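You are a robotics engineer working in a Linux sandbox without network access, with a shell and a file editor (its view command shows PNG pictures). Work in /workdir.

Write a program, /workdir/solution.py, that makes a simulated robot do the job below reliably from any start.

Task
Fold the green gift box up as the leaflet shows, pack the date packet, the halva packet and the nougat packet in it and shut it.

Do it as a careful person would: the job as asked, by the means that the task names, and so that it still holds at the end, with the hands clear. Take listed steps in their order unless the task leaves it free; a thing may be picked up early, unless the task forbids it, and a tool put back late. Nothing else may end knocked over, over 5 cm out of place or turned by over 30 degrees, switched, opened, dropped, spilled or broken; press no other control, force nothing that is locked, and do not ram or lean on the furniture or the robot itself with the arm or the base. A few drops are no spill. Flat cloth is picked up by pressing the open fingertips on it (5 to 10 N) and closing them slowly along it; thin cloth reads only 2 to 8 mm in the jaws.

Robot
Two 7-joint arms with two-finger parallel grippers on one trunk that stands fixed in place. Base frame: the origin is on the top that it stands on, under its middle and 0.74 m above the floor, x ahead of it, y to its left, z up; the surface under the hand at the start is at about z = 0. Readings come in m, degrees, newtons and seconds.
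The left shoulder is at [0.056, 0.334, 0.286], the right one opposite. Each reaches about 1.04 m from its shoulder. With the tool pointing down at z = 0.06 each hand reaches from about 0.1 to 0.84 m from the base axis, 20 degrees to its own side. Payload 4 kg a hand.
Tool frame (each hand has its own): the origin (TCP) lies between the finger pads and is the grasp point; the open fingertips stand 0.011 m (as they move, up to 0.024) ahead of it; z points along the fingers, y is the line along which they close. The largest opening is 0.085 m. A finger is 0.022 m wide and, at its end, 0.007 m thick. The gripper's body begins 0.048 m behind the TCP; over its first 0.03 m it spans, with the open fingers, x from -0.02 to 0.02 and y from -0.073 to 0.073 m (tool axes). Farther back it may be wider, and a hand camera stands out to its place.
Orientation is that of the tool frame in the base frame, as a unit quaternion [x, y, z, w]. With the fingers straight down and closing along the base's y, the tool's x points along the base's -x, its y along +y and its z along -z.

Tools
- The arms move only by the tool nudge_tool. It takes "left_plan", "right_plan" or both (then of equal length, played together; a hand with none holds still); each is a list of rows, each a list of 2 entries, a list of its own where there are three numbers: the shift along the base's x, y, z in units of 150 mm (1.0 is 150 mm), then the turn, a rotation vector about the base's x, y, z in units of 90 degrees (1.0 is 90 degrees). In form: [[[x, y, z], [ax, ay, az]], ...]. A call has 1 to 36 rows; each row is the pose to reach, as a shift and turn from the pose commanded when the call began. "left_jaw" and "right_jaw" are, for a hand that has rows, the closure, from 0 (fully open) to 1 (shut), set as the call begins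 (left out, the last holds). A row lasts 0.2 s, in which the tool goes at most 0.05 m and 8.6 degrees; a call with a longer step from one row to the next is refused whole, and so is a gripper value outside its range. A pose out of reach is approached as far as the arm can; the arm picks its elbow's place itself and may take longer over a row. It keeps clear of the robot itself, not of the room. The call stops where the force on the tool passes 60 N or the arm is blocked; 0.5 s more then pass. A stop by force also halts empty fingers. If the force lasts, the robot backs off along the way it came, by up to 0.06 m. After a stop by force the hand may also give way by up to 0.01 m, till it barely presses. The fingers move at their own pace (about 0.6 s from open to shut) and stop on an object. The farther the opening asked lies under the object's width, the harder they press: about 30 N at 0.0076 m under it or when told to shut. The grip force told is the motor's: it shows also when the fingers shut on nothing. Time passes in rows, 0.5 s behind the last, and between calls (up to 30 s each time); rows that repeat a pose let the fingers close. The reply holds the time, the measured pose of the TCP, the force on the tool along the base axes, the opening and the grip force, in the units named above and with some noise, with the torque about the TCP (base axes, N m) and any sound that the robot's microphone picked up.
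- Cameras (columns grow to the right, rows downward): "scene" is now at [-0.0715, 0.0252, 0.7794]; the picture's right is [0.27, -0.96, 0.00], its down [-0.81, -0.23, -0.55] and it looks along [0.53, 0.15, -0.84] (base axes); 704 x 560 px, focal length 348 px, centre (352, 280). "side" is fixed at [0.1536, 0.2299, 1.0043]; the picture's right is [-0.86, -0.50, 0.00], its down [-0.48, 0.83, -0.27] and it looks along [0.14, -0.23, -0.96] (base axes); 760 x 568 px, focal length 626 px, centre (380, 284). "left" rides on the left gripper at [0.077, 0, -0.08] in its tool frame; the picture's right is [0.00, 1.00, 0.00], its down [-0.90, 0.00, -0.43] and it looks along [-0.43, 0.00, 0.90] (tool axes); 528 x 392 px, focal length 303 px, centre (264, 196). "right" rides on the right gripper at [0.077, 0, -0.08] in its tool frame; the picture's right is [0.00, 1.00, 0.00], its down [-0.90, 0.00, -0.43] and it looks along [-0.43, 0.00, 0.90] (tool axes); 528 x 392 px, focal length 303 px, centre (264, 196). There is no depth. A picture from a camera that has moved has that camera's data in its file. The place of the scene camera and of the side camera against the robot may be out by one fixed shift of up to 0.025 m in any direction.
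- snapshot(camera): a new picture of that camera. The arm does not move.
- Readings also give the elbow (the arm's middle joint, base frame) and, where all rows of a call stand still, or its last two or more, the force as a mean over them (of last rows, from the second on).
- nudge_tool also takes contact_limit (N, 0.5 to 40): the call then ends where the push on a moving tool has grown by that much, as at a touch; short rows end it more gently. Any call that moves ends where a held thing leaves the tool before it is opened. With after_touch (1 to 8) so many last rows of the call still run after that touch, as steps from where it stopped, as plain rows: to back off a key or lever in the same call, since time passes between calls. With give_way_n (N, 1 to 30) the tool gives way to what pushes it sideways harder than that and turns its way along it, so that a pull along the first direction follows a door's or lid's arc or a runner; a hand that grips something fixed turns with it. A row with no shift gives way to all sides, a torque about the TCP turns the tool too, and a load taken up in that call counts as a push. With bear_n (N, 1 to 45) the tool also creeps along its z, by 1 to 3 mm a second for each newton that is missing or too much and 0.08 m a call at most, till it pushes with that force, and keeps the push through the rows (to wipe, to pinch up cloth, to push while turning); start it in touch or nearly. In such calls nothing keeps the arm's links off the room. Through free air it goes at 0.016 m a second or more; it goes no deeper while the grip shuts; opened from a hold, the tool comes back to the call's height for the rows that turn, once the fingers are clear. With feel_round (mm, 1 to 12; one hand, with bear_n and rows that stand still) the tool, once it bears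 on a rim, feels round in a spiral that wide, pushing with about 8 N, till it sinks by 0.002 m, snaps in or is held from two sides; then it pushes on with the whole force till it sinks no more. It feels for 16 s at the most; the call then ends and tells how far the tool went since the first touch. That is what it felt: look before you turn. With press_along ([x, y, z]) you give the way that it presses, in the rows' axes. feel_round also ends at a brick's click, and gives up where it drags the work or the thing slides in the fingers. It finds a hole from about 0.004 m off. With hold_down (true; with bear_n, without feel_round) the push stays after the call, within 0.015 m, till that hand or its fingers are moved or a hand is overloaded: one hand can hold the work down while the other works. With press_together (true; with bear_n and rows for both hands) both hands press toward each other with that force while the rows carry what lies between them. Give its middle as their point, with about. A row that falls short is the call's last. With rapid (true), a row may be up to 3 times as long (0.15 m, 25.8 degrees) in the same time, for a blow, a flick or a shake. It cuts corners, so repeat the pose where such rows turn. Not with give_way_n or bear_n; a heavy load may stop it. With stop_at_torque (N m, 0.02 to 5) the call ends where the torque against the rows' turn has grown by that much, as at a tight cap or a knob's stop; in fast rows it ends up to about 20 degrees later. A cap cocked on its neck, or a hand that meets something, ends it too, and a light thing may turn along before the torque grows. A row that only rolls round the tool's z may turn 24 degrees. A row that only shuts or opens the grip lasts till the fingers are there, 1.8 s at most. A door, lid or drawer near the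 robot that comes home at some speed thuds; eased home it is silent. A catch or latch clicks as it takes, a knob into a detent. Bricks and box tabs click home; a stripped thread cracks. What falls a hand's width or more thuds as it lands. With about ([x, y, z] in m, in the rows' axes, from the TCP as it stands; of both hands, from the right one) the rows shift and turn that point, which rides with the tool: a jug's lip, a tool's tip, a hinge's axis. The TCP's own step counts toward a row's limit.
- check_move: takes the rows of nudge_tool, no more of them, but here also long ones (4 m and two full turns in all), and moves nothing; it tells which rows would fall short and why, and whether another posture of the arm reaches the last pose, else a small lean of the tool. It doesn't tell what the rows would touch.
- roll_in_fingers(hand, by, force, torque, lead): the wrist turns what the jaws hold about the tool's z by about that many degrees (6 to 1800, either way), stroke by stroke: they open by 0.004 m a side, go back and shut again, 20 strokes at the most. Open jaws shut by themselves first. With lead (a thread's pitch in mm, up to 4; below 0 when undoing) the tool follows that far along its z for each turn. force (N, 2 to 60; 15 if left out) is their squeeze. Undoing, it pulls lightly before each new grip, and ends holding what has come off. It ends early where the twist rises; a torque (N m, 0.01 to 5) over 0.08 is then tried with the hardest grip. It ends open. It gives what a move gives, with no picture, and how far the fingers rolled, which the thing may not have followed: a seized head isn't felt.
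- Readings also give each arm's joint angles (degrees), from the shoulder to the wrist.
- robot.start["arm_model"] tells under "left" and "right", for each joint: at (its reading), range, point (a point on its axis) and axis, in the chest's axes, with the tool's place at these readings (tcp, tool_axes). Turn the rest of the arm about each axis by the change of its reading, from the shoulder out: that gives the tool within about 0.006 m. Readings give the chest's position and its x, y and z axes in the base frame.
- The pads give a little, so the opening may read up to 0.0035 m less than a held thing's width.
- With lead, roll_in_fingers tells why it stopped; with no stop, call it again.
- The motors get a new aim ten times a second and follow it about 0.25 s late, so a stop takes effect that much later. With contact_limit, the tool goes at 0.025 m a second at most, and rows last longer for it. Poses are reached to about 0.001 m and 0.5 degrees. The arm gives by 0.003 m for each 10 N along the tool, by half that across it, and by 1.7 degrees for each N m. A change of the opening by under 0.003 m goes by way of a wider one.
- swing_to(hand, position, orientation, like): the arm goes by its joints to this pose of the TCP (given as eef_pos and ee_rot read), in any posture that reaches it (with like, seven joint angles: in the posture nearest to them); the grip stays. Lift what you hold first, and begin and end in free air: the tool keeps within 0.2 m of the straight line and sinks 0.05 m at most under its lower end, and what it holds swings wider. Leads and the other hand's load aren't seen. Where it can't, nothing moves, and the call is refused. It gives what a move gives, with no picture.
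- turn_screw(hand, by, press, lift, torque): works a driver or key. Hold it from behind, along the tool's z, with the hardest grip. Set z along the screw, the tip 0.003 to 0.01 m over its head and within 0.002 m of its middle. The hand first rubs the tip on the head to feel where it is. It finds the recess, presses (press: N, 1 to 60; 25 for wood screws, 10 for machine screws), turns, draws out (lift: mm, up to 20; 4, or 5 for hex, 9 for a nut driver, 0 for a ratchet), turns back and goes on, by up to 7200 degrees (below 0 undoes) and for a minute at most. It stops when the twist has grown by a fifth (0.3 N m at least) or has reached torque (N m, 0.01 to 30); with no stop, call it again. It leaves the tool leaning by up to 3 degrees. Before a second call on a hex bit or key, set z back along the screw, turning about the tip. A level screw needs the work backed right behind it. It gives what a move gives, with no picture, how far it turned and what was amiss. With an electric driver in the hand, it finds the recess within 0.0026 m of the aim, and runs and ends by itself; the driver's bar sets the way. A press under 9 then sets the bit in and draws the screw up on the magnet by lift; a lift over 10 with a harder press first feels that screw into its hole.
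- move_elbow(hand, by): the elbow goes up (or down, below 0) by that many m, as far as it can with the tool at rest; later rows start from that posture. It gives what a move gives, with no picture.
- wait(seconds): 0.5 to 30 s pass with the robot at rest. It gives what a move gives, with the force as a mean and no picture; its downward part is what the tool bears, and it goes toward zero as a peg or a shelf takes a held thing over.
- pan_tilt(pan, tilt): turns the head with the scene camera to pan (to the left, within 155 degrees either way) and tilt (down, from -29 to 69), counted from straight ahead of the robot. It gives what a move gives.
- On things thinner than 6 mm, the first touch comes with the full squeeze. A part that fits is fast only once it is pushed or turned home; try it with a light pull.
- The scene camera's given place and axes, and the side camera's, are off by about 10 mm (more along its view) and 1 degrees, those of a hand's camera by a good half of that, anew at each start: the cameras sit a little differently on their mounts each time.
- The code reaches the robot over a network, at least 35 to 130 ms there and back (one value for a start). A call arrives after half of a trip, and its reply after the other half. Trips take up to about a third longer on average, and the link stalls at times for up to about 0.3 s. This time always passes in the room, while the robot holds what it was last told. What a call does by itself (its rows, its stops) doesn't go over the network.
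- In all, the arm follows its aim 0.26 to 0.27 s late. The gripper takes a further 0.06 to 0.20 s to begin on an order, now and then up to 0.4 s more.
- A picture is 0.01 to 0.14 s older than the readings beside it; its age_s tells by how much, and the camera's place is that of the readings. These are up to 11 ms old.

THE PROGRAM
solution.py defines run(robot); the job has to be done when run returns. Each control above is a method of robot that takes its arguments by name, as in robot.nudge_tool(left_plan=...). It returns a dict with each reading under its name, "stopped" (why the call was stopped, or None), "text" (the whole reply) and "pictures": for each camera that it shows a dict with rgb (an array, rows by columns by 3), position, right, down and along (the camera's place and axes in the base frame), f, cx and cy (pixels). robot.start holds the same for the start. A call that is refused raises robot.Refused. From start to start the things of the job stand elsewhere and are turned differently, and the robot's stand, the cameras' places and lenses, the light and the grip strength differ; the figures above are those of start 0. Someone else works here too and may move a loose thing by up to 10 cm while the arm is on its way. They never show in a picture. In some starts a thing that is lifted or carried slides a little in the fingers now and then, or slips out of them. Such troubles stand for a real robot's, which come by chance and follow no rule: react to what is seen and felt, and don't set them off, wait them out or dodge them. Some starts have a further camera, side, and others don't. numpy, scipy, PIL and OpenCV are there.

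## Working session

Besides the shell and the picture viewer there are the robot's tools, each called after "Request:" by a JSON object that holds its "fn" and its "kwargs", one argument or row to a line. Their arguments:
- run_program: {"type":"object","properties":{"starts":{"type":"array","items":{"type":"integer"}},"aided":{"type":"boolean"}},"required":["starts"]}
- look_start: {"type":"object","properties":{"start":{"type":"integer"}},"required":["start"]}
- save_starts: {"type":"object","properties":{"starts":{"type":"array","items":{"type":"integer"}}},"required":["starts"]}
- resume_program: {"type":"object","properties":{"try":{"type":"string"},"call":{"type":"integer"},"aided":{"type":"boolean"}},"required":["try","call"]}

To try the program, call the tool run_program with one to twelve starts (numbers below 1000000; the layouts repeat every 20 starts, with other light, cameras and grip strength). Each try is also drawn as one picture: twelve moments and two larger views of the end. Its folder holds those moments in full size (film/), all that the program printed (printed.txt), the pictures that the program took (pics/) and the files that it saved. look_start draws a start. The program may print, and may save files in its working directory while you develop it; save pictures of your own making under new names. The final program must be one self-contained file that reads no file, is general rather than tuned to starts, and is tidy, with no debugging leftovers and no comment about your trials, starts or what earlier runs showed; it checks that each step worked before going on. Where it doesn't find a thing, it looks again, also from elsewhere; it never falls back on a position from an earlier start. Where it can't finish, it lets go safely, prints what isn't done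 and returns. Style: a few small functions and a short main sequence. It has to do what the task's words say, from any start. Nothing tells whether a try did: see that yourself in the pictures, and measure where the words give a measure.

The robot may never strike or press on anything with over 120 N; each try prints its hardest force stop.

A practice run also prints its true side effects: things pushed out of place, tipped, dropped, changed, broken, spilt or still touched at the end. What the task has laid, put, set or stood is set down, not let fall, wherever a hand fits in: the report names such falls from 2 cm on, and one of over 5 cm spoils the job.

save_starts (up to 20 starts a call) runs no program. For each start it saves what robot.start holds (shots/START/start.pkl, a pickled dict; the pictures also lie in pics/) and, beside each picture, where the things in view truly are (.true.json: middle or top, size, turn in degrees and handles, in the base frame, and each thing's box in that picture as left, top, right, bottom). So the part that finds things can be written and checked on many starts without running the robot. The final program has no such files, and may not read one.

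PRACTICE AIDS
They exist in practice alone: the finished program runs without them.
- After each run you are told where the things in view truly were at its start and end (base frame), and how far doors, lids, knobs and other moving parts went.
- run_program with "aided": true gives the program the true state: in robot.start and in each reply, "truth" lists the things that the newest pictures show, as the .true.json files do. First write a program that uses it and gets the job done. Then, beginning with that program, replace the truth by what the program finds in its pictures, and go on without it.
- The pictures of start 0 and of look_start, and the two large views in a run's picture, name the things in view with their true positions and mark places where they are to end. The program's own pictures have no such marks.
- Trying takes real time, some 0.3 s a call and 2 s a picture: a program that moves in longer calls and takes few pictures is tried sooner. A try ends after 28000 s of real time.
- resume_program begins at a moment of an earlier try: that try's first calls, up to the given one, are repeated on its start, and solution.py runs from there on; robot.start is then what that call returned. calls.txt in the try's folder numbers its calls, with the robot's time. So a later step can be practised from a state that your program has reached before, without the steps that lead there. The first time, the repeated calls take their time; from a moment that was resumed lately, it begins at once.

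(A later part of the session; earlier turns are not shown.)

```bash
cd /workdir/src; cat c_packets.py d_steps.py
```

```text
class Packet(NamedTuple):
    """A packet's name, its length, width and height as it lies, and how its shades differ from the table's."""
    name: str
    size: tuple
    contrast: tuple
    pose: np.ndarray = None


PACKETS = (Packet('date', (85, 45, 22), (-0.5, 0.7, 0.55)),
           Packet('halva', (70, 45, 20), (0.18, 0.05, 0.17)),
           Packet('nougat', (80, 34, 20), (-0.05, 0.6, -0.42)))
GLARE = np.array([0.4, -0.1, -0.25])


def shades(rgb):
    """Brightness, redness and yellowness, on a scale at which the light only adds to them."""
    red, green, blue = np.moveaxis(np.log(rgb + 4), -1, 0)
    return np.stack([green, 3 * (red - green), 3 * (green - blue)], -1)


def rectangle(length, width, height=0):
    return np.array([(x, y, height) for x, y in symmetric([(-length / 2, width / 2), (length / 2, width / 2)])])


def packet_scores(view, packet, centres, yaw, gap):
    """How well the packet's rim shows in the picture if it lies at each of the centres; 1 at best."""
    points, directions = along_outline(apply(spin(z=yaw), rectangle(*packet.size))[:, :2], 3.5 * gap)
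    outward, rim = directions @ [[0, 1], [-1, 0]], centres[:, None] + points
    hidden = ((view.pose[:2, 3] - rim) * outward).sum(axis=2) < 0
    inside = view.sample(view.project(np.dstack([rim - gap * outward, np.full(hidden.shape, packet.size[2])])))
    outside = view.sample(view.project(np.dstack([rim + gap * outward, packet.size[2] * hidden])))
    likeness = []
    for wanted in (np.array(packet.contrast), 0.45 * np.array(packet.contrast) + 0.55 * GLARE):
        contrast = (shades(inside) - shades(outside)) / (wanted @ wanted)
        likeness.append(np.tanh(1.5 * contrast @ wanted) / (1 + (np.cross(contrast, wanted) ** 2).sum(axis=2)))
    return np.maximum(likeness[0], 0.8 * likeness[1]).mean(axis=1)


def search_packet(view, packet, centres):
    """The best score for the packet near any of the centres, and the packet with that pose."""
    yaws, best = np.arange(0, 180, 12), 0
    for gap, spread in ((4, 1.5), (2.5, 0.5), (1.5, 0)):
        scores = np.array([packet_scores(view, packet, centres, yaw, gap) for yaw in yaws])
        turn, index = np.unravel_index(scores.argmax(), scores.shape)
        best, pose = max(best, scores.max()), frame(*centres[index], yaws[turn])
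        centres = centres[index] + spread * np.array(list(itertools.product(range(-5, 6), repeat=2)))
        yaws = yaws[turn] + 2 * spread * np.arange(-4, 5)
    return best, packet._replace(pose=pose)


def around(pose, reach):
    return pose[:2, 3] + np.array(list(itertools.product(range(-reach, reach + 1, 4), repeat=2)))


def bare_table(view, box):
    """The cells of TABLE that are under the flat blank, or around it and not cut off by an edge in the picture."""
    fine, coarse = (cv2.GaussianBlur(shades(view.rgb) * (1, 0.5, 0.5), (0, 0), blur) for blur in (1, 1.8))
    pixels = view.project(np.dstack([TABLE, np.zeros(TABLE.shape[:2])])).astype(np.float32)
    edges = cv2.remap(cv2.dilate(np.linalg.norm(fine - coarse, axis=2), np.ones((2, 2))), pixels, None, cv2.INTER_LINEAR)
    blank = ndimage.binary_dilation(cv2.remap(silhouette(view, box, {}), pixels, None, cv2.INTER_NEAREST), iterations=3)
    smooth = ndimage.binary_opening((edges < 0.013) & ~blank, np.ones((4, 4)))
    regions = ndimage.label(smooth)[0]
    labels, contact = np.unique(regions[ndimage.binary_dilation(blank, iterations=3)], return_counts=True)
    things = ~blank & ~np.isin(regions, labels[(labels > 0) & (contact > 20)])
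    return ~ndimage.binary_opening(things, np.ones((4, 4)))


# ---------------------------------------------------------------- the hand's ways, in the box frame

SHUT = 4
HIGH = 245


class Move(NamedTuple):
    """One hand's way: its poses, its opening, the longest step of a row, and a wait or a lasting push at the end."""
    hand: str
    path: list
    opening: float = None
    step: float = 45
    wait: float = 0
    push: float = 0


def mirrored(moves):
    return [move._replace(hand=OTHER[move.hand], path=[MIRROR @ pose @ MIRROR for pose in move.path]) for move in moves]


def tool(yaw=0, lean_x=0, lean_y=0):
    """The hand pointing down, turned by yaw, with its body leaning toward x and y."""
    return spin(-lean_y, lean_x) @ spin(z=yaw) @ spin(y=180)


def finger_length(opening):
    """How far the fingertips stand ahead of the TCP."""
    return np.sqrt(57.5 ** 2 - (opening / 2 - 5.5) ** 2) - 33.1


def at(point, attitude, opening=0, x=0, y=0):
    """The pose that has the spot (x, y) at the level of the fingertips on the point."""
    return shift(*point) @ attitude @ shift(-x, -y, -finger_length(opening))


def over(pose):
    return shift(z=max(0, HIGH - pose[2, 3])) @ pose


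def press_floor(point, attitude):
    pose = at((*point, 5), attitude)
    return [Move('left', [over(pose), shift(z=25) @ pose], SHUT), Move('left', [pose], push=20)], [Move('left', [over(pose)])]


def pinch_wall(x, away=0):
    pose = at((x, 94.5, 25), tool())
    grip = [Move('left', [over(pose), pose], 30), Move('left', [pose] * 4, 2), Move('left', [shift(z=-1) @ pose])]
    return grip, [Move('left', [pose] * 2, 26), Move('left', [over(pose), shift(y=away) @ over(pose)])]


class Crease:
    """Poses for two fingertips side by side at a flat panel's crease. Here x points from the panel across the crease."""

    def __init__(self, origin, length, opening, yaw):
        self.origin, self.length, self.opening, self.yaw = origin, length, opening, yaw

    def tips(self, first, second=None, lean=0):
        """The fingertips' leading edges at these (x, z)."""
        first, second = np.array(first), np.array(first if second is None else second)
        twist, tilt = np.degrees(np.arcsin((first - second) / (self.opening + 7)))
        x, z = (first + second) / 2
        attitude = spin(z=-twist) @ spin(x=tilt) @ tool(self.yaw, -lean)
        return self.origin @ at((x, 0, z), attitude, self.opening, x=-11 * cos(self.yaw))

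    @staticmethod
    def face(angle, radius, gap=1.5):
        """A point on the underside of the panel when it is raised by that angle."""
        return -radius * cos(angle) - gap * sin(angle), 1.5 + radius * sin(angle) - gap * cos(angle)

    def get_under(self, hand, press, rise):
        """One fingertip rubs the edge upward, the other slips under it, then the first follows."""
        near, far, inside = -self.length - 5, -self.length - 14, press - self.length
        start = self.tips((near, 8), (far, 8))
        yield Move(hand, [over(start), start], self.opening)
        low = -0.5
        yield Move(hand, [self.tips(*pair) for pair in (
            ((near, low), (far, low)), ((inside, low), (near, low)), ((inside, rise), (near, low)),
            ((inside, rise), (inside, low)), ((near + 2, rise), (inside + 1, low)),
            ((near + 2, low), (inside + 1, low)), ((inside, low), (inside, low)))], step=8)

    def carry(self, angle, up, press, lean):
        """The panel's edge rests on the fingers' flanks, that far up from their tips."""
        x = -self.length * cos(angle) + up * sin(lean) + press * cos(lean)
        return self.tips((x, self.length * sin(angle) - up * cos(lean) + press * sin(lean) / 2), lean=lean)

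    def overfold(self, hand, angle, lean):
        """Holds the wall far over, so that it springs back to upright."""
        yield Move(hand, [self.tips(self.face(a, 45), lean=lean) for a in (110, 130, 150, angle)], step=15, wait=10)
        back = ((150, 0), (130, 0), (110, 5), (90, 10), (70, 20))
        yield Move(hand, [self.tips(self.face(a, 45), lean=lean + more) for a, more in back], step=30)

    def stride(self, angle, start, end, lean):
        """The fingertips step down the panel one after the other."""
        old, new = ([self.face(angle, radius, gap) for gap in (1.5, 11.5)] for radius in (start, end))
        pairs = (old[0], old[1]), (old[0], new[1]), (old[0], new[0]), (old[1], new[0]), (new[1], new[0]), (new[0], new[0])
        return [self.tips(*pair, lean) for pair in pairs]


def raise_front():
    crease = Crease(frame(-59, 0, 0), 57.5, 85, 0)
    yield from crease.get_under('right', 6, 7)
    rising = ((12, 6, 7, 4), (18, 6, 7, 8), (25, 6, 6, 12), (35, 6, 5, 15), (45, 10, 4, 15), (55, 14, 3, 15))
    upright = [crease.tips(crease.face(angle, 45), lean=20) for angle in (75, 92)]
    yield Move('right', [crease.carry(*stage) for stage in rising] + upright, step=8)
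    yield from crease.overfold('right', 161, 20)
    yield Move('right', [crease.tips((-35, 90)), over(crease.tips((-35, 90)))])


def raise_back():
    """Lifts wall and lid by the far edge. The hand then turns its camera away from the lid and goes down to the wall."""
    origin = frame(59, 0, 180)
    crease = Crease(origin, 223.5, 85, 180)
    yield from crease.get_under('left', 4, 14)
    rising = ((7, 3, 4), (12, 3, 8), (18, 3, 12), (25, 3, 15), (35, 2, 15), (45, 2, 15), (55, 1, 15), (68, 1, 18))
    yield Move('left', [crease.carry(angle, 14, press, lean) for angle, press, lean in rising], step=25)
    x, z = crease.face(75, 198.5)
    yield Move('left', [Crease(origin, 0, 0, 180).tips((x, z), lean=20)], SHUT)
    turning = [origin @ at((x - 10, 0, z + 3), tool(yaw, -20)) for yaw in (240, 300, 360)]
    crease, upright = Crease(origin, 0, 85, 0), crease.face(88, 187.5)
    yield Move('left', turning + [Crease(origin, 0, 0, 0).tips(upright, lean=25)])
    yield Move('left', [crease.tips(upright, lean=25)] * 3, 85)
    down = crease.stride(88, 187.5, 155, 25) + [crease.tips(crease.face(90, 76), lean=25)] + crease.stride(90, 76, 45, 25)
    yield Move('left', down, step=25)
    yield from crease.overfold('left', 175, 25)
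    away = at((240, 0, 130), tool(180, 20))
    yield Move('left', [at((139, 0, 40), tool(180, 45)), away, over(away)])


def fold_ears():
    """The shut fingers sweep each ear far into the box and let it spring back to square."""
    def behind(end, angle, z, lean_x=0, lean_y=0, radius=40):
        yaw = 0.9 * lean_y
        gap = 1.5 + 11 * abs(cos(angle - end * yaw)) + 7 * abs(sin(angle - end * yaw))
        point = end * (59 - radius * sin(angle) + gap * cos(angle)), 95 + radius * cos(angle) + gap * sin(angle), z
        return at(point, tool(yaw, lean_x, lean_y))

    start = at((-108, 122, 14), tool(0, -4))
    yield Move('left', [over(start), start], SHUT)
    sweep = ((0, 14, -4), (25, 18, -5), (50, 24, -5), (75, 31, -3), (95, 35, 0), (115, 30, 4), (135, 24, 8), (156, 18, 8))
    yield Move('left', [behind(-1, *stage) for stage in sweep], step=20, wait=3)
    back = ((135, 16, 8, 3), (115, 14, 8, 10), (95, 13, 8, 15), (65, 13, 8, 15), (55, 90, 8, 15))
    yield Move('left', [behind(-1, *stage) for stage in back], step=30)
    yield Move('left', [at(point, tool(38, 5, 42)) for point in ((20, 185, 80), (112, 175, 50), (112, 132, 24))])
    sweep = ((-25, 22, 5, 42, 47), (0, 20, 5, 42, 46), (25, 20, 4, 38, 44), (50, 23, 0, 30, 42), (75, 30, -3, 18),
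             (95, 35, -5, 8), (115, 30, -8, 3), (135, 24, -8), (160, 18, -8))
    yield Move('left', [behind(1, *stage) for stage in sweep], step=20, wait=3)
    back = ((135, 16, -6), (115, 14, -6, 6), (95, 13, -6, 15), (70, 13, -6, 22))
    away = at((20, 140, 90), tool(20, -10, 20))
    yield Move('left', [behind(1, *stage) for stage in back] + [away, over(at((10, 150, 90), tool(30, 0, 10)))], step=30)


def fold_side():
    """Raises the outer wall, rolls the inner wall over the ears, strokes its tabs into their slots and presses them home."""
    crease = Crease(frame(0, 98, -90), 123, 56, 180)

    def finger(point, lean, opening=56, edge=1, turn=90):
        x = point[0] - edge * (11 * cos(turn) + 3.5 * sin(turn))
        return crease.origin @ at((x, 31.5 * cos(turn), point[1]), tool(180 - turn, -lean), opening, y=-opening / 2 - 3.5)

    def rolled(angle, radius):
        return (1 + 7 * sin(angle / 2) + radius * sin(angle) - 1.5 * cos(angle),
                59.5 + 7 * cos(angle / 2) + radius * cos(angle) + 1.5 * sin(angle))

    yield from crease.get_under('left', 5, 10)
    rising = ((8, 5, 4), (14, 5, 8), (22, 5, 12), (35, 4, 15), (50, 3, 15), (65, 2, 15))
    upright = crease.face(80, 106)
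    yield Move('left', [crease.carry(angle, 10, press, lean) for angle, press, lean in rising] + [crease.tips(upright, lean=15)], step=20)
    yield Move('left', [finger(upright, 15, turn=turn) for turn in (30, 60, 90)])
    yield Move('left', [finger(rolled(angle, 42), 15) for angle in (0, 25, 50, 75, 90, 105)], step=15)
    for angle, radius, lean in ((125, 44, 10), (145, 46, 6), (160, 49, 2)):
        opening = (rolled(angle, radius)[0] + 1.5) / cos(lean)
        yield Move('left', [finger(rolled(angle, radius), lean, opening, -1)] * 2, opening, step=10)
    strokes = ((21, 88.5, [19] * 2), (15, 91.5, [22] * 3), (8.5, 94.5, [22] * 4 + [1]),
               (16, 94, [8] * 3 + [42]), (6, 94.5, [42] * 4 + [0]), (22, 94, [8] * 3 + [85]))
    for opening, y, heights in strokes:
        yield Move('left', [at((0, y, z), tool()) for z in heights], opening, step=6)
    yield Move('left', [at((0, 87, 85), tool()), at((0, 87, 66), tool())], SHUT)
    yield Move('left', [at((0, 87, 52), tool())] * 3, step=5)
    yield Move('left', [over(at((0, 87, 100), tool()))])


LEFT = np.array([0, 1.0, 0])
HINGE = np.array([64, 0, 59.3])


def lid_axes(elevation):
    """The way from the lid's hinge to its flap, and the way its inner face looks."""
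    return np.array([cos(elevation), 0, sin(elevation)]), np.array([-sin(elevation), 0, cos(elevation)])


def jaws(point, body, closing, camera, opening=0, side=0):
    """The hand with its body, its line of closing and its camera in these directions from the point.

    With side 1 or -1, the point is the tip of that finger instead of the middle between the two.
    """
    x = np.cross(closing, body)
    x *= np.sign(x @ camera) / np.linalg.norm(x)
    attitude = np.eye(4)
    attitude[:3, :3] = np.c_[x, np.cross(x, body), -body]
    return at(point, attitude, opening, y=side * np.sign(attitude[:3, 1] @ closing) * opening / 2)


def fold_wing():
    """Rolls the wing over in the jaws, then squeezes it against the lid."""
    def pinched(elevation, angle, opening=0, out=0):
        along, inward = lid_axes(elevation)
        wing = cos(angle) * LEFT + sin(angle) * inward
        body = cos(40) * wing + sin(40) * along
        point = HINGE + 66 * along + 87 * LEFT + 24 * wing + out * body
        return jaws(point, body, cos(angle) * inward - sin(angle) * LEFT, along, opening)

    def astride(elevation, angle, radius, opening, out=0, side=1):
        along, inward = lid_axes(elevation)
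        body = cos(40) * LEFT + sin(40) * along
        point = HINGE + 68 * along + (87 + radius * cos(angle) + 1.5 * sin(angle)) * LEFT + out * body
        point += (radius * sin(angle) - 1.5 * cos(angle) - 7 * (angle < 85)) * inward
        return jaws(point, body, inward, along, opening, side)

    yield Move('left', [at((80, 180, 230), tool(90)), pinched(48, 0, 60, 70), pinched(48, 0, 60)], 60)
    yield Move('left', [pinched(48, 0)] * 4, 0)
    yield Move('left', [pinched(48 - 10 * k, 128 * k) for k in np.linspace(0, 1, 10)] +
               [pinched(38 + 8 * k, 128 - 62 * k) for k in np.linspace(0, 1, 5)])
    yield Move('left', [pinched(46, 66)] * 3 + [pinched(46, 66, 0, 55), pinched(42, 30, 0, 80)], 30)
    yield Move('left', [astride(34, 66, 34, 42, 50), astride(34, 66, 34, 42)], 42)
    sweep = ((46, 66, 34), (54, 70, 35), (60, 78, 38), (60, 90, 38), (60, 105, 38))
    yield Move('left', [astride(*stage, 42) for stage in sweep], step=20)
    for angle in (120, 135, 150, 160):
        opening = 38 * sin(angle) - 1.5 * cos(angle) - 0.5
        yield Move('left', [astride(60, angle, 38, opening)] * 2, opening, step=10, wait=8 * (angle == 160))
    for opening in (30, 62):
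        yield Move('left', [astride(60, 180, 38, opening, 0, -1)] * 2, opening, step=8)
    away = [astride(elevation, 180, 20, 62, out, -1) for elevation, out in ((60, 0), (48, 0), (48, 90))]
    yield Move('left', away + [at((80, 200, 230), tool(90))], step=20)


def fold_flap():
    """Rolls the flap over in the jaws."""
    body, closing = lid_axes(78)

    def pinched(elevation, angle, radius=26):
        flap, inward = lid_axes(elevation + angle)
        return jaws(HINGE + 114.5 * lid_axes(elevation)[0] + radius * flap - 35 * LEFT, flap, inward, LEFT)

    def astride(elevation, gap=0, out=0):
        return jaws(HINGE + 165 * lid_axes(elevation)[0] + (out - 24) * body - gap * closing - 35 * LEFT, body, closing, LEFT, 60, -1)

    yield Move('right', [astride(48, 12, 70), astride(48, 12), astride(55), astride(65), astride(74)], 60)
    for opening, gap in ((40, 1.5), (20, 1.5), (0, 0)):
        point = HINGE + 114.5 * lid_axes(74)[0] + 26 * body - gap * closing - 35 * LEFT
        yield Move('right', [jaws(point, body, closing, LEFT, opening, -1)] * 2, opening, step=5)
    yield Move('right', [pinched(74, 4)] + [pinched(74 - 52 * k, 4 + 111 * k) for k in np.linspace(0, 1, 9)] +
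               [pinched(22 + 26 * k, 115 - 63 * k) for k in np.linspace(0, 1, 5)])
    yield Move('right', [pinched(48, 52)] * 3 + [pinched(48, 52, 80)], 40)


def astride_flap(elevation, tilt, opening=37, inset=None):
    """One finger on the lid and one on the flap, which it keeps bent inward."""
    along, inward = lid_axes(elevation)
    inset = inset or opening * sin(tilt) - (opening * cos(tilt) - 2) * cos(117) / sin(117) - 1.5
    return jaws(HINGE + (114.5 - inset) * along - 1.5 * inward - 35 * LEFT, *lid_axes(elevation - tilt), LEFT, opening, -1)


def swing_lid():
    """Catches the flap from above and brings the lid over the box."""
    body, closing = lid_axes(78)

    def on_flap(elevation, angle, radius, out=0):
        flap, inward = lid_axes(elevation + angle)
        point = HINGE + 114.5 * lid_axes(elevation)[0] + radius * flap - 1.5 * inward - 35 * LEFT
        return jaws(point - 7 * (angle < 85) * closing + out * body, body, closing, LEFT, 37, 1)

    yield Move('right', [on_flap(36, 52, 35, 75), on_flap(36, 52, 35)], 37)
    sweep = ((48, 52, 35), (60, 57, 35), (72, 64, 35), (78, 75, 35), (78, 90, 35))
    yield Move('right', [on_flap(*stage) for stage in sweep] + [astride_flap(78 + 2 * tilt, tilt) for tilt in (0, 6, 12)], step=20)


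def tuck_lid():
    """Steers the flap in behind the front wall, lets go of it and presses the lid down."""
    sweep = ((112, 17), (120, 21), (128, 25), (140, 31), (152, 36), (158, 38), (162, 38))
    yield Move('right', [astride_flap(*stage) for stage in sweep], step=10)
    for opening in (55, 70):
        yield Move('right', [astride_flap(162, 38, opening, 34)] * 2, opening, step=5)
    yield Move('right', [astride_flap(elevation, elevation - 120, 70, 34) for elevation in (170, 176, 181)], step=10, wait=3)
    away = [astride_flap(elevation, elevation - 120, 70, 34) for elevation in (170, 150, 125)]
    yield Move('right', away + [over(away[-1])], step=20)


def towing(folds):
    """How the box is held to move it: by its front wall or, while flat, in the notches between ears and wings."""
    if folds:
        pose = at((-59, -30, 32), tool(-90))
        return [Move('right', [over(pose), pose], 26), Move('right', [pose] * 4, 0)], [Move('right', [pose] * 3 + [over(pose)], 26)]
    pose = at((123.5, 124.5, -2), tool(90))
    way = [shift(-40, 80) @ over(pose), shift(z=80) @ pose, shift(z=12) @ pose, pose]
    return [[move, *mirrored([move])] for move in (Move('left', way, 0), Move('left', way[1::-1]))]


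def slide_packet(hand, side):
    """The shut fingers slide the packet that was just set down toward that side."""
    way = ((-14, 85), (-14, 8), (18, 8), (12, 8), (10, 85))
    poses = [at((4, side * y, z), tool()) for y, z in way]
    return [Move(hand, poses[:1] * 4, SHUT), Move(hand, poses[1:2], step=15), Move(hand, poses[2:4], step=4), Move(hand, poses[4:])]


class Step(NamedTuple):
    """A step of the leaflet: how one hand holds the box, what follows, the creases' angles after it and its tabs' clicks."""
    name: str
    hold: list
    work: list
    folds: dict
    clicks: int = 0


def step(name, holding, work, folds, side='left'):
    """Steps are written for the left of the box; those on the right are their mirror images."""
    hold, work = holding[0], [*work, *holding[1]]
    if side == 'right':
        hold, work = mirrored(hold), mirrored(work)
    return Step(name.format(side), hold, work, {crease.format(side): angle for crease, angle in folds.items()}, 2 * (folds is SIDE))


def by_right(holding):
    return [mirrored(moves) for moves in holding]


ON_FLOOR = press_floor((0, 55), tool(265, 5, 12))
EARS = {'{} front ear': 90, '{} back ear': 90}
SIDE = {'{} outer': 90, '{} top': 90, '{} inner': 90}
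FOLDING = (
    (step('raise the front wall', press_floor((22, 0), tool(180, 12)), raise_front(),
          {'front': 90, 'left front ear': -29, 'right front ear': -29}),
     step('raise the back wall', by_right(press_floor((-28, 0), tool())), raise_back(),
          {'back': 85, 'lid': -37, 'left back ear': -28, 'right back ear': -28})),
    (step('fold the {} ears in', by_right(ON_FLOOR), fold_ears(), EARS),),
    (step('fold the {} ears in', by_right(ON_FLOOR), fold_ears(), EARS, 'right'),
     step('fold the {} side', by_right(ON_FLOOR), fold_side(), SIDE, 'right')),
    (step('fold the {} side', by_right(pinch_wall(0)), fold_side(), SIDE),),
    (step('fold the {} wing', by_right(pinch_wall(0)), fold_wing(), {'{} wing': 97}),),
    (step('fold the {} wing', by_right(pinch_wall(0)), fold_wing(), {'{} wing': 97}, 'right'),
     step('fold the flap', pinch_wall(-35), fold_flap(), {'flap': 53})))
SHUTTING = (Step('shut the lid', pinch_wall(-35)[0], [*swing_lid(), *pinch_wall(-35, 170)[1], *tuck_lid()], {'lid': 92, 'flap': 90}),)
```

```bash
cd /workdir/src; cat e_arms.py f_plan.py
```

```text
# ---------------------------------------------------------------- moving

HOME = {'left': at((350, 520, 226), tool(135)), 'right': at((330, -250, 226), tool(-135))}
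POSTURE = {'left': [-40, 10, -10, 110, 0, 60, 77], 'right': [10, 5, -10, 118, 0, 55, 28]}


def in_rows(start, goals, step):
    """Divides the hands' ways into rows that are short enough."""
    rows = []
    for goal in goals:
        lengths = np.linalg.norm([difference(a, b) for a, b in zip(start, goal)], axis=2)
        count = max(1, int(np.ceil(np.max(lengths / (step, min(8, step / 2))))))
        rows += [[between(a, b, k / count) for a, b in zip(start, goal)] for k in range(1, count + 1)]
        start = goal
    return rows


class Arms:
    """Moves the hands through poses in the base frame and keeps the last readings."""

    def __init__(self, robot):
        self.robot, self.reply, self.clicks = robot, robot.start, 0
        self.aims = {hand: self.pose(hand) for hand in SIGN}

    def pose(self, hand):
        pose = shift(*np.multiply(self.reply[f'{hand}_eef_pos'], 1000))
        pose[:3, :3] = Rotation.from_quat(self.reply[f'{hand}_ee_rot']).as_matrix()
        return pose

    def opening(self, hand):
        return 1000 * self.reply[f'{hand}_opening']

    def plan(self, hand, poses):
        return [np.divide(difference(self.aims[hand], pose), [[150], [90]]).tolist() for pose in poses]

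    def can_go(self, hand, poses):
        return 'every row is in reach' in self.robot.check_move(**{f'{hand}_plan': self.plan(hand, poses)})['text']

    def go(self, paths, step=45, opening=None, **options):
        """Returns True if the way ended early at the touch that contact_limit asks for."""
        if opening is not None:
            options.update({f'{hand}_jaw': float(np.clip(1 - opening / 85, 0, 1)) for hand in paths})
        rows = list(zip(*paths.values()))
        while rows:
            rows = in_rows([self.aims[hand] for hand in paths], rows, step)
            done = min(len(rows), 22)
            plans = {f'{hand}_plan': self.plan(hand, poses) for hand, poses in zip(paths, zip(*rows[:done]))}
            self.reply = self.robot.nudge_tool(**plans, **options)
            self.clicks += ' '.join(re.findall('heard:.*', self.reply['text'])).count('click')
            stop = self.reply['stopped']
            self.aims.update({hand: self.pose(hand) if stop or 'bear_n' in options else pose for hand, pose in zip(paths, rows[done - 1])})
            if stop and 'held thing left' in stop:
                done = int(re.search(r'row (\d+)', stop).group(1)) - 1
            elif stop and 'contact_limit' in options:
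                return True
            elif stop or re.search('out of reach|would meet', self.reply['text']):
                self.aims.update({hand: self.pose(hand) for hand in paths})
                raise Trouble(stop or 'a hand cannot get where it should')
            rows = rows[done:]
        return False

    def perform(self, moves, box=np.eye(4)):
        for move in moves:
            path = [box @ pose for pose in move.path]
            self.go({move.hand: path}, move.step, move.opening)
            if move.push:
                self.go({move.hand: path[-1:] * 6}, bear_n=move.push, hold_down=True, press_along=[0, 0, -1])
            if move.wait:
                self.reply = self.robot.wait(seconds=move.wait)

    def go_home(self, turning=True):
        """Lifts the hands, takes them out of the picture and gives the arms their usual posture."""
        ends = {hand: HOME[hand] if turning else shift(*difference(aim, HOME[hand])[0]) @ aim for hand, aim in self.aims.items()}
        self.go({hand: [over(self.aims[hand]), ends[hand]] for hand in SIGN})
        for hand, pose in HOME.items():
            self.reply = self.robot.swing_to(hand=hand, position=(pose[:3, 3] / 1000).tolist(), like=POSTURE[hand],
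                                             orientation=Rotation.from_matrix(pose[:3, :3]).as_quat().tolist())
        self.aims = {hand: self.pose(hand) for hand in SIGN}

    def let_go(self, hands):
        """Opens the hands while it lifts them, one after the other."""
        for hand in hands:
            self.aims[hand] = pose = self.pose(hand)
            with suppress(Trouble):
                self.go({hand: [pose] * 3 + [shift(z=20) @ pose]}, 20, self.opening(hand) + 15)
                self.go({hand: [self.aims[hand]] * 2 + [over(pose)]}, 20, self.opening(hand) + 30)


class Eyes:
    """Takes pictures, with each camera's mount corrected as far as it is known."""

    def __init__(self, robot):
        self.robot = robot
        self.mounts = {camera: np.zeros(6) for camera in ('scene', 'left', 'right')}

    def view(self, camera='scene'):
        return View(self.robot.snapshot(camera=camera)['pictures'][camera], camera, self.mounts[camera])


def look_around(arms, eyes, hand, point):
    """Pictures of the table around a point, from three sides."""
    views = []
    for yaw in (225, 135, 45):
        arms.go({hand: [at((*point[:2], HIGH), tool(SIGN[hand] * yaw))]}, opening=85)
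        views.append(eyes.view(hand))
    arms.go_home()
    return views


def locate(view, box, folds):
    return fit_box([view], [search_box(view, box, folds, range(-30, 31, 2))], folds)


def compare(view, box, folds, ignored):
    """How many pixels disagree with the box so folded, how many it covers, and where it then lies."""
    try:
        box = locate(view, box, folds)
    except Trouble:
        return np.inf, 0, box
    green, covered = greenness(view.rgb), silhouette(view, box, folds) > 0
    return ndimage.binary_opening(np.where(covered, green < 0, green > 0) & ~ignored).sum(), covered.sum(), box


def apart(first, second):
    """How far two poses are apart, with a degree counted as a millimetre."""
    return np.linalg.norm(difference(first, second))


def calibrate(arms, eyes):
    """Finds the flat blank, and corrects all cameras by looking at it from several sides."""
    for _ in range(3):
        views = [eyes.view()]
        guess = search_box(views[0], np.eye(4), {}, range(-180, 180, 3))
        for hand, sign in SIGN.items():
            views += look_around(arms, eyes, hand, apply(guess, (90, sign * 70, 0)))
        if apart(locate(views[0], guess, {}), locate(eyes.view(), guess, {})) < 2:
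            return fit_box(views, [search_box(view, guess, {}, range(-6, 7, 2)) for view in views], {}, eyes.mounts)
    raise Trouble('the blank does not lie still')


# ---------------------------------------------------------------- choosing places

SHOULDER = {hand: np.array([58, 334 * sign, 286]) for hand, sign in SIGN.items()}
UPPER_ARM, FOREARM, WRIST = 420.8, 314.3, 309


def unit(vectors):
    return vectors / np.linalg.norm(vectors, axis=-1, keepdims=True)


def shortfall(margin, wanted):
    return 4 * np.maximum(0, 1 - margin / wanted) ** 2


def elbow_and_wrist(hand, poses, swivel):
    """Where they are, from the shoulder, when the elbow is swung outward by that angle."""
    wrist = (poses[..., :3, 3] - WRIST * poses[..., :3, 2] - SHOULDER[hand]).astype(np.float32)
    stretch, ahead = np.linalg.norm(wrist, axis=-1, keepdims=True), unit(wrist)
    leftward = unit(np.cross([0, 0, 1], ahead))
    sideways = cos(swivel) * np.cross(ahead, leftward) + sin(swivel) * SIGN[hand] * leftward
    bend = np.clip((stretch ** 2 + UPPER_ARM ** 2 - FOREARM ** 2) / (2 * stretch * UPPER_ARM), -1, 1)
    return UPPER_ARM * (bend * ahead + np.sqrt(1 - bend ** 2) * sideways), wrist


def reach_margin(hand, paths):
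    """How far the elbow and wrist joints stay from their ends along each path, in about degrees."""
    margins = []
    for swivel in (-25, 10, 50):
        elbow, wrist = elbow_and_wrist(hand, paths, swivel)
        x, y, z = np.einsum('pki,pkij->jpk', unit(wrist - elbow), paths[..., :3, :3])
        pitch, roll = np.degrees([np.arccos(np.clip(z, -1, 1)), np.unwrap(np.arctan2(y, x))])
        margins.append(np.minimum(117 - pitch, 175 - abs(roll)))
    stretch = np.linalg.norm(wrist, axis=-1)
    return np.min([np.max(margins, axis=0), (stretch - 240) / 2.5, (715 - stretch) / 5], axis=(0, 2))


def arm_margin(hand, paths):
    """How far a wrist stays from the other upper arm along the two hands' paths, beyond what they need."""
    other = OTHER[hand]
    wrist = elbow_and_wrist(hand, paths[hand], 0)[1] + SHOULDER[hand] - SHOULDER[other]
    elbow = elbow_and_wrist(other, paths[other], 0)[0]
    nearest = elbow * np.clip((wrist * elbow).sum(axis=-1, keepdims=True) / UPPER_ARM ** 2, 0, 1)
    return np.linalg.norm(wrist - nearest, axis=-1).min(axis=1) - 85


def both_paths(moves, poses):
    """Both hands' poses at the same moments, from home and back, if the moves are made in each of the frames."""
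    home = {hand: np.broadcast_to(pose, poses.shape) for hand, pose in HOME.items()}
    moments = [home]
    for move in moves:
        moments += [{**moments[-1], move.hand: poses @ pose} for pose in move.path]
    return {hand: np.stack([moment[hand] for moment in moments + [home]], axis=1) for hand in SIGN}


def strain(moves, poses):
    """How near the moves bring the arms to their limits and to each other."""
    paths = both_paths(moves, poses)
    return sum(shortfall(reach_margin(hand, paths[hand]), 8) + shortfall(arm_margin(hand, paths), 25) for hand in SIGN)


def hand_points(opening):
    """Points on the fingertips, the knuckles, the body and the camera, in the tool frame."""
    parts = (rectangle(22, opening + 14, finger_length(opening)), rectangle(40, 122 + opening / 3.5, -63),
             rectangle(76, 76, -70), rectangle(30, 40, -50) + (80, 0, 0))
    return np.vstack([np.vstack([corners, along_outline(corners, 30)[0]]) for corners in parts])


def thinned(points):
    """The lowest of the points in each square centimetre."""
    points = points[np.argsort(points[:, 2])]
    return points[np.unique(points[:, :2] // 10, axis=0, return_index=True)[1]]


def swept(moves):
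    points, last = [], {}
    for move in moves:
        start, opening = last.get(move.hand, (move.path[0], 0))
        last[move.hand] = move.path[-1], opening if move.opening is None else move.opening
        shape = hand_points(last[move.hand][1])
        points += [apply(pose, shape) for pose, in in_rows([start], zip(move.path), 25)]
    points = np.vstack(points)
    return thinned(points[points[:, 2] < 200])


def box_points(folds):
    sides = [apply(pose, along_outline(np.array([(x, y, 0) for x, y in PANELS[name][3]]), 8)[0]) for name, pose in panel_poses(folds).items()]
    return thinned(np.vstack(sides))


def cells_under(points):
    """The cells of TABLE inside the points' convex outline."""
    mask = np.zeros(TABLE.shape[:2], np.uint8)
    corners = np.round((points[:, 1::-1] - TABLE[0, 0, ::-1]) / CELL).astype(np.int32)
    return cv2.fillConvexPoly(mask, cv2.convexHull(corners), 1) > 0


def cells_at(points):
    mask = np.zeros(TABLE.shape[:2], bool)
    mask[tuple(np.clip((points[:, :2] - TABLE[0, 0]) // CELL, 0, np.subtract(mask.shape, 1)).astype(int).T)] = True
    return mask


def distance_to(cells):
    """Each cell's distance from the marked ones; below zero inside them."""
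    return CELL * (ndimage.distance_transform_edt(~cells) - ndimage.distance_transform_edt(cells)).astype(np.float32)


def room(distances, poses, points, height=25):
    """For each pose, how far the points stay from things that are that high at their rim and rise inward."""
    flat = np.einsum('pij,nj->pni', poses[:, :2, :2], points[:, :2]) + poses[:, None, :2, 3]
    cells = ((flat - TABLE[0, 0]) / CELL)[..., ::-1].astype(np.float32)
    away = cv2.remap(distances, cells, None, cv2.INTER_LINEAR, borderMode=cv2.BORDER_REPLICATE)
    return (away + 0.6 * np.maximum(points[:, 2] - height, 0)).min(axis=1)


def shadow(points, view):
    """The cells of TABLE that a thing with these corners stands on or hides."""
    eye = view.pose[:3, 3]
    return cells_under(np.vstack([points, eye + (points - eye) * eye[2] / (eye[2] - points[:, 2:])]))


MAST = cells_under(rectangle(92, 46) + (20, 0, 0))
COLUMNS = [rectangle(120, 110, 340) + point * (1, 1, 0) for point in SHOULDER.values()]


def risk(moves, poses, low, tall):
    """How near the moves come to low things, tall things and the arms' limits, if made in each of the frames."""
    points = swept(moves)
    return shortfall(room(low, poses, points), 10) + shortfall(room(tall, poses, points, np.inf), 12) + strain(moves, poses)


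def things_on_table(view, box, packets):
    """The cells of TABLE that hold something other than the flat blank and the packets."""
    ours = [shadow(corners, view) for corners in COLUMNS + [apply(packet.pose, rectangle(*packet.size)) for packet in packets]]
    free = bare_table(view, box) | (distance_to(np.any(ours, axis=0)) < 18)
    return np.any([ndimage.binary_opening(~free, np.ones((4, 4))), *map(cells_under, COLUMNS)], axis=0)


def footprint(packet):
    return cells_under(apply(packet.pose, rectangle(*packet.size)))


def frames(places):
    poses = np.tile(np.eye(4), (len(places), 1, 1))
    poses[:, :3, :3] = Rotation.from_rotvec(np.radians(places) * (0, 0, 1)).as_matrix()
    poses[:, :2, 3] = places[:, :2]
    return poses


BOX_PLACES = list(itertools.product(range(240, 421, 15), range(20, 341, 20), range(-36, 37, 9)))
PACKET_PLACES = frames(np.array(list(itertools.product(range(90, 611, 20), range(-320, 561, 20), range(-180, 180, 30)))))


def choose_place(box, folds, stage, things, packets):
    """The pose to bring the box to for the stage's steps, and the points that box and hands pass on the way and there."""
    places = np.array([place_of(box), *BOX_PLACES])
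    poses, halfway = frames(places), frames((places + places[0]) / 2)
    travel = np.linalg.norm((places - places[0]) * (1, 1, 3), axis=1)
    low, tall = distance_to(things), distance_to(MAST)
    routines = [step.hold + step.work for step in stage]
    outline, hands = box_points(folds), swept(sum(routines, []))
    moving = 1 + travel / 250 + risk(towing(folds)[0], poses, low, tall)
    moving += shortfall(np.minimum(room(low, halfway, outline), room(low, poses, outline)), 8)
    cost = sum(risk(moves, poses, low, tall) for moves in routines) + (travel > 0) * moving
    for packet in packets:
        away = distance_to(footprint(packet))
        nearest = np.min([room(away, halfway, outline), room(away, poses, outline), room(away, poses, hands)], axis=0)
        cost += np.minimum(shortfall(nearest, 12), 1.2)
    best = cost.argmin()
    choose_place.cost = cost[best]
    return poses[best], np.vstack([apply(halfway[best], outline), apply(poses[best], outline), apply(poses[best], hands)])


def plan_stages(box, folds, stages, things, packets):
    """The box's pose for the first stage, the points passed in all of them, and the packets that lie in the way."""
    places, passed, blocking = [box], [], []
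    for stage in stages:
        free = [packet for packet in packets if packet.name not in blocking]
        place, points = choose_place(places[-1], folds, stage, things, free)
        blocking += [packet.name for packet in free if room(distance_to(footprint(packet)), np.eye(4)[None], points)[0] < 5]
        places, passed = places + [place], passed + [points]
        folds = {**folds, **{crease: angle for step in stage for crease, angle in step.folds.items()}}
    return places[1:], thinned(np.vstack(passed)), blocking


def grasp(hand, packet, lean=0, offset=0):
    """The way down around a packet, in its frame."""
    pose = at((offset, 0, 4 + 11 * abs(sin(lean))), tool(0, lean), packet.size[1])
    return Move(hand, [over(pose), shift(z=120) @ pose, shift(z=35) @ pose, pose], packet.size[1] + 22)


def heading(hand, pose):
    """The pose's yaw, counted the way round that the wrist can turn from home."""
    return (place_of(pose)[2] - 135 * SIGN[hand] + 180) % 360 - 180 + 135 * SIGN[hand]


def route(hand, start, end, box, folds):
    """A carried packet's poses from above the start to above the end. It goes round the mast and the lid, and turns in the open."""
    def way_out(pose):
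        x, y, _ = (np.linalg.inv(box) @ pose)[:3, 3]
        if x < 10 or 'back' not in folds:
            return [pose[:2, 3], np.maximum(pose[:2, 3], (180, -np.inf))]
        side = np.copysign(max(abs(y), 200), y)
        return list(apply(box, [(x, y, 0), (x, side, 0), (-20, side, 0)])[:, :2])

    first, last = way_out(start), way_out(end)[::-1]
    points = first + [(first[-1] + last[0]) / 2] + last
    yaws = np.interp(range(len(points)), (1, len(points) - 2), (heading(hand, start), heading(hand, end)))
    return shift(z=90) @ frames(np.c_[points, yaws])


def grasp_choices(packet, low, tall, goal=None):
    """Grasps by rising risk, each with the packet turned end for end as the grasp has it. For a goal they are upright."""
    choices = []
    for hand, end, lean, offset in itertools.product(SIGN, (0, 180), (0, -18, 18, -36, 36), (0, -20, 20)):
        if goal is None or lean == offset == 0:
            move, pose = grasp(hand, packet, lean, offset), packet.pose @ spin(z=end)
            cost = risk([move], pose[None], low, tall)[0] + (abs(lean) + abs(offset)) / 60 - SIGN[hand] * (pose[1, 3] - 100) / 2000
            if goal is not None:
                cost += strain([move], goal[None])[0] + abs(heading(hand, pose) - heading(hand, goal)) / 900
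            choices.append((cost, move, packet._replace(pose=pose)))
    return sorted(choices, key=lambda choice: choice[0])


def choose_spot(packet, move, table, passed, low, tall):
    """Where to set a packet down with that grasp: on the table, clear of the passed points and easy to grasp again."""
    outline = along_outline(rectangle(*packet.size[:2]), 10)[0]
    poses = PACKET_PLACES[room(distance_to(~table), PACKET_PLACES, outline) > 0]
    needed = distance_to(np.any([ndimage.binary_dilation(cells_at(passed[passed[:, 2] < height]), iterations=reach)
                                 for height, reach in ((30, 4), (45, 2))], axis=0))
    cost = shortfall(room(needed, poses, outline), 15) + shortfall(room(low, poses, outline), 15)
    cost += risk([move], poses, low, tall) + risk([grasp(move.hand, packet)], poses, low, tall)
    cost += np.linalg.norm(poses[:, :2, 3] - packet.pose[:2, 3], axis=1) / 500
    choose_spot.cost = cost.min()
    return poses[cost.argmin()]
```

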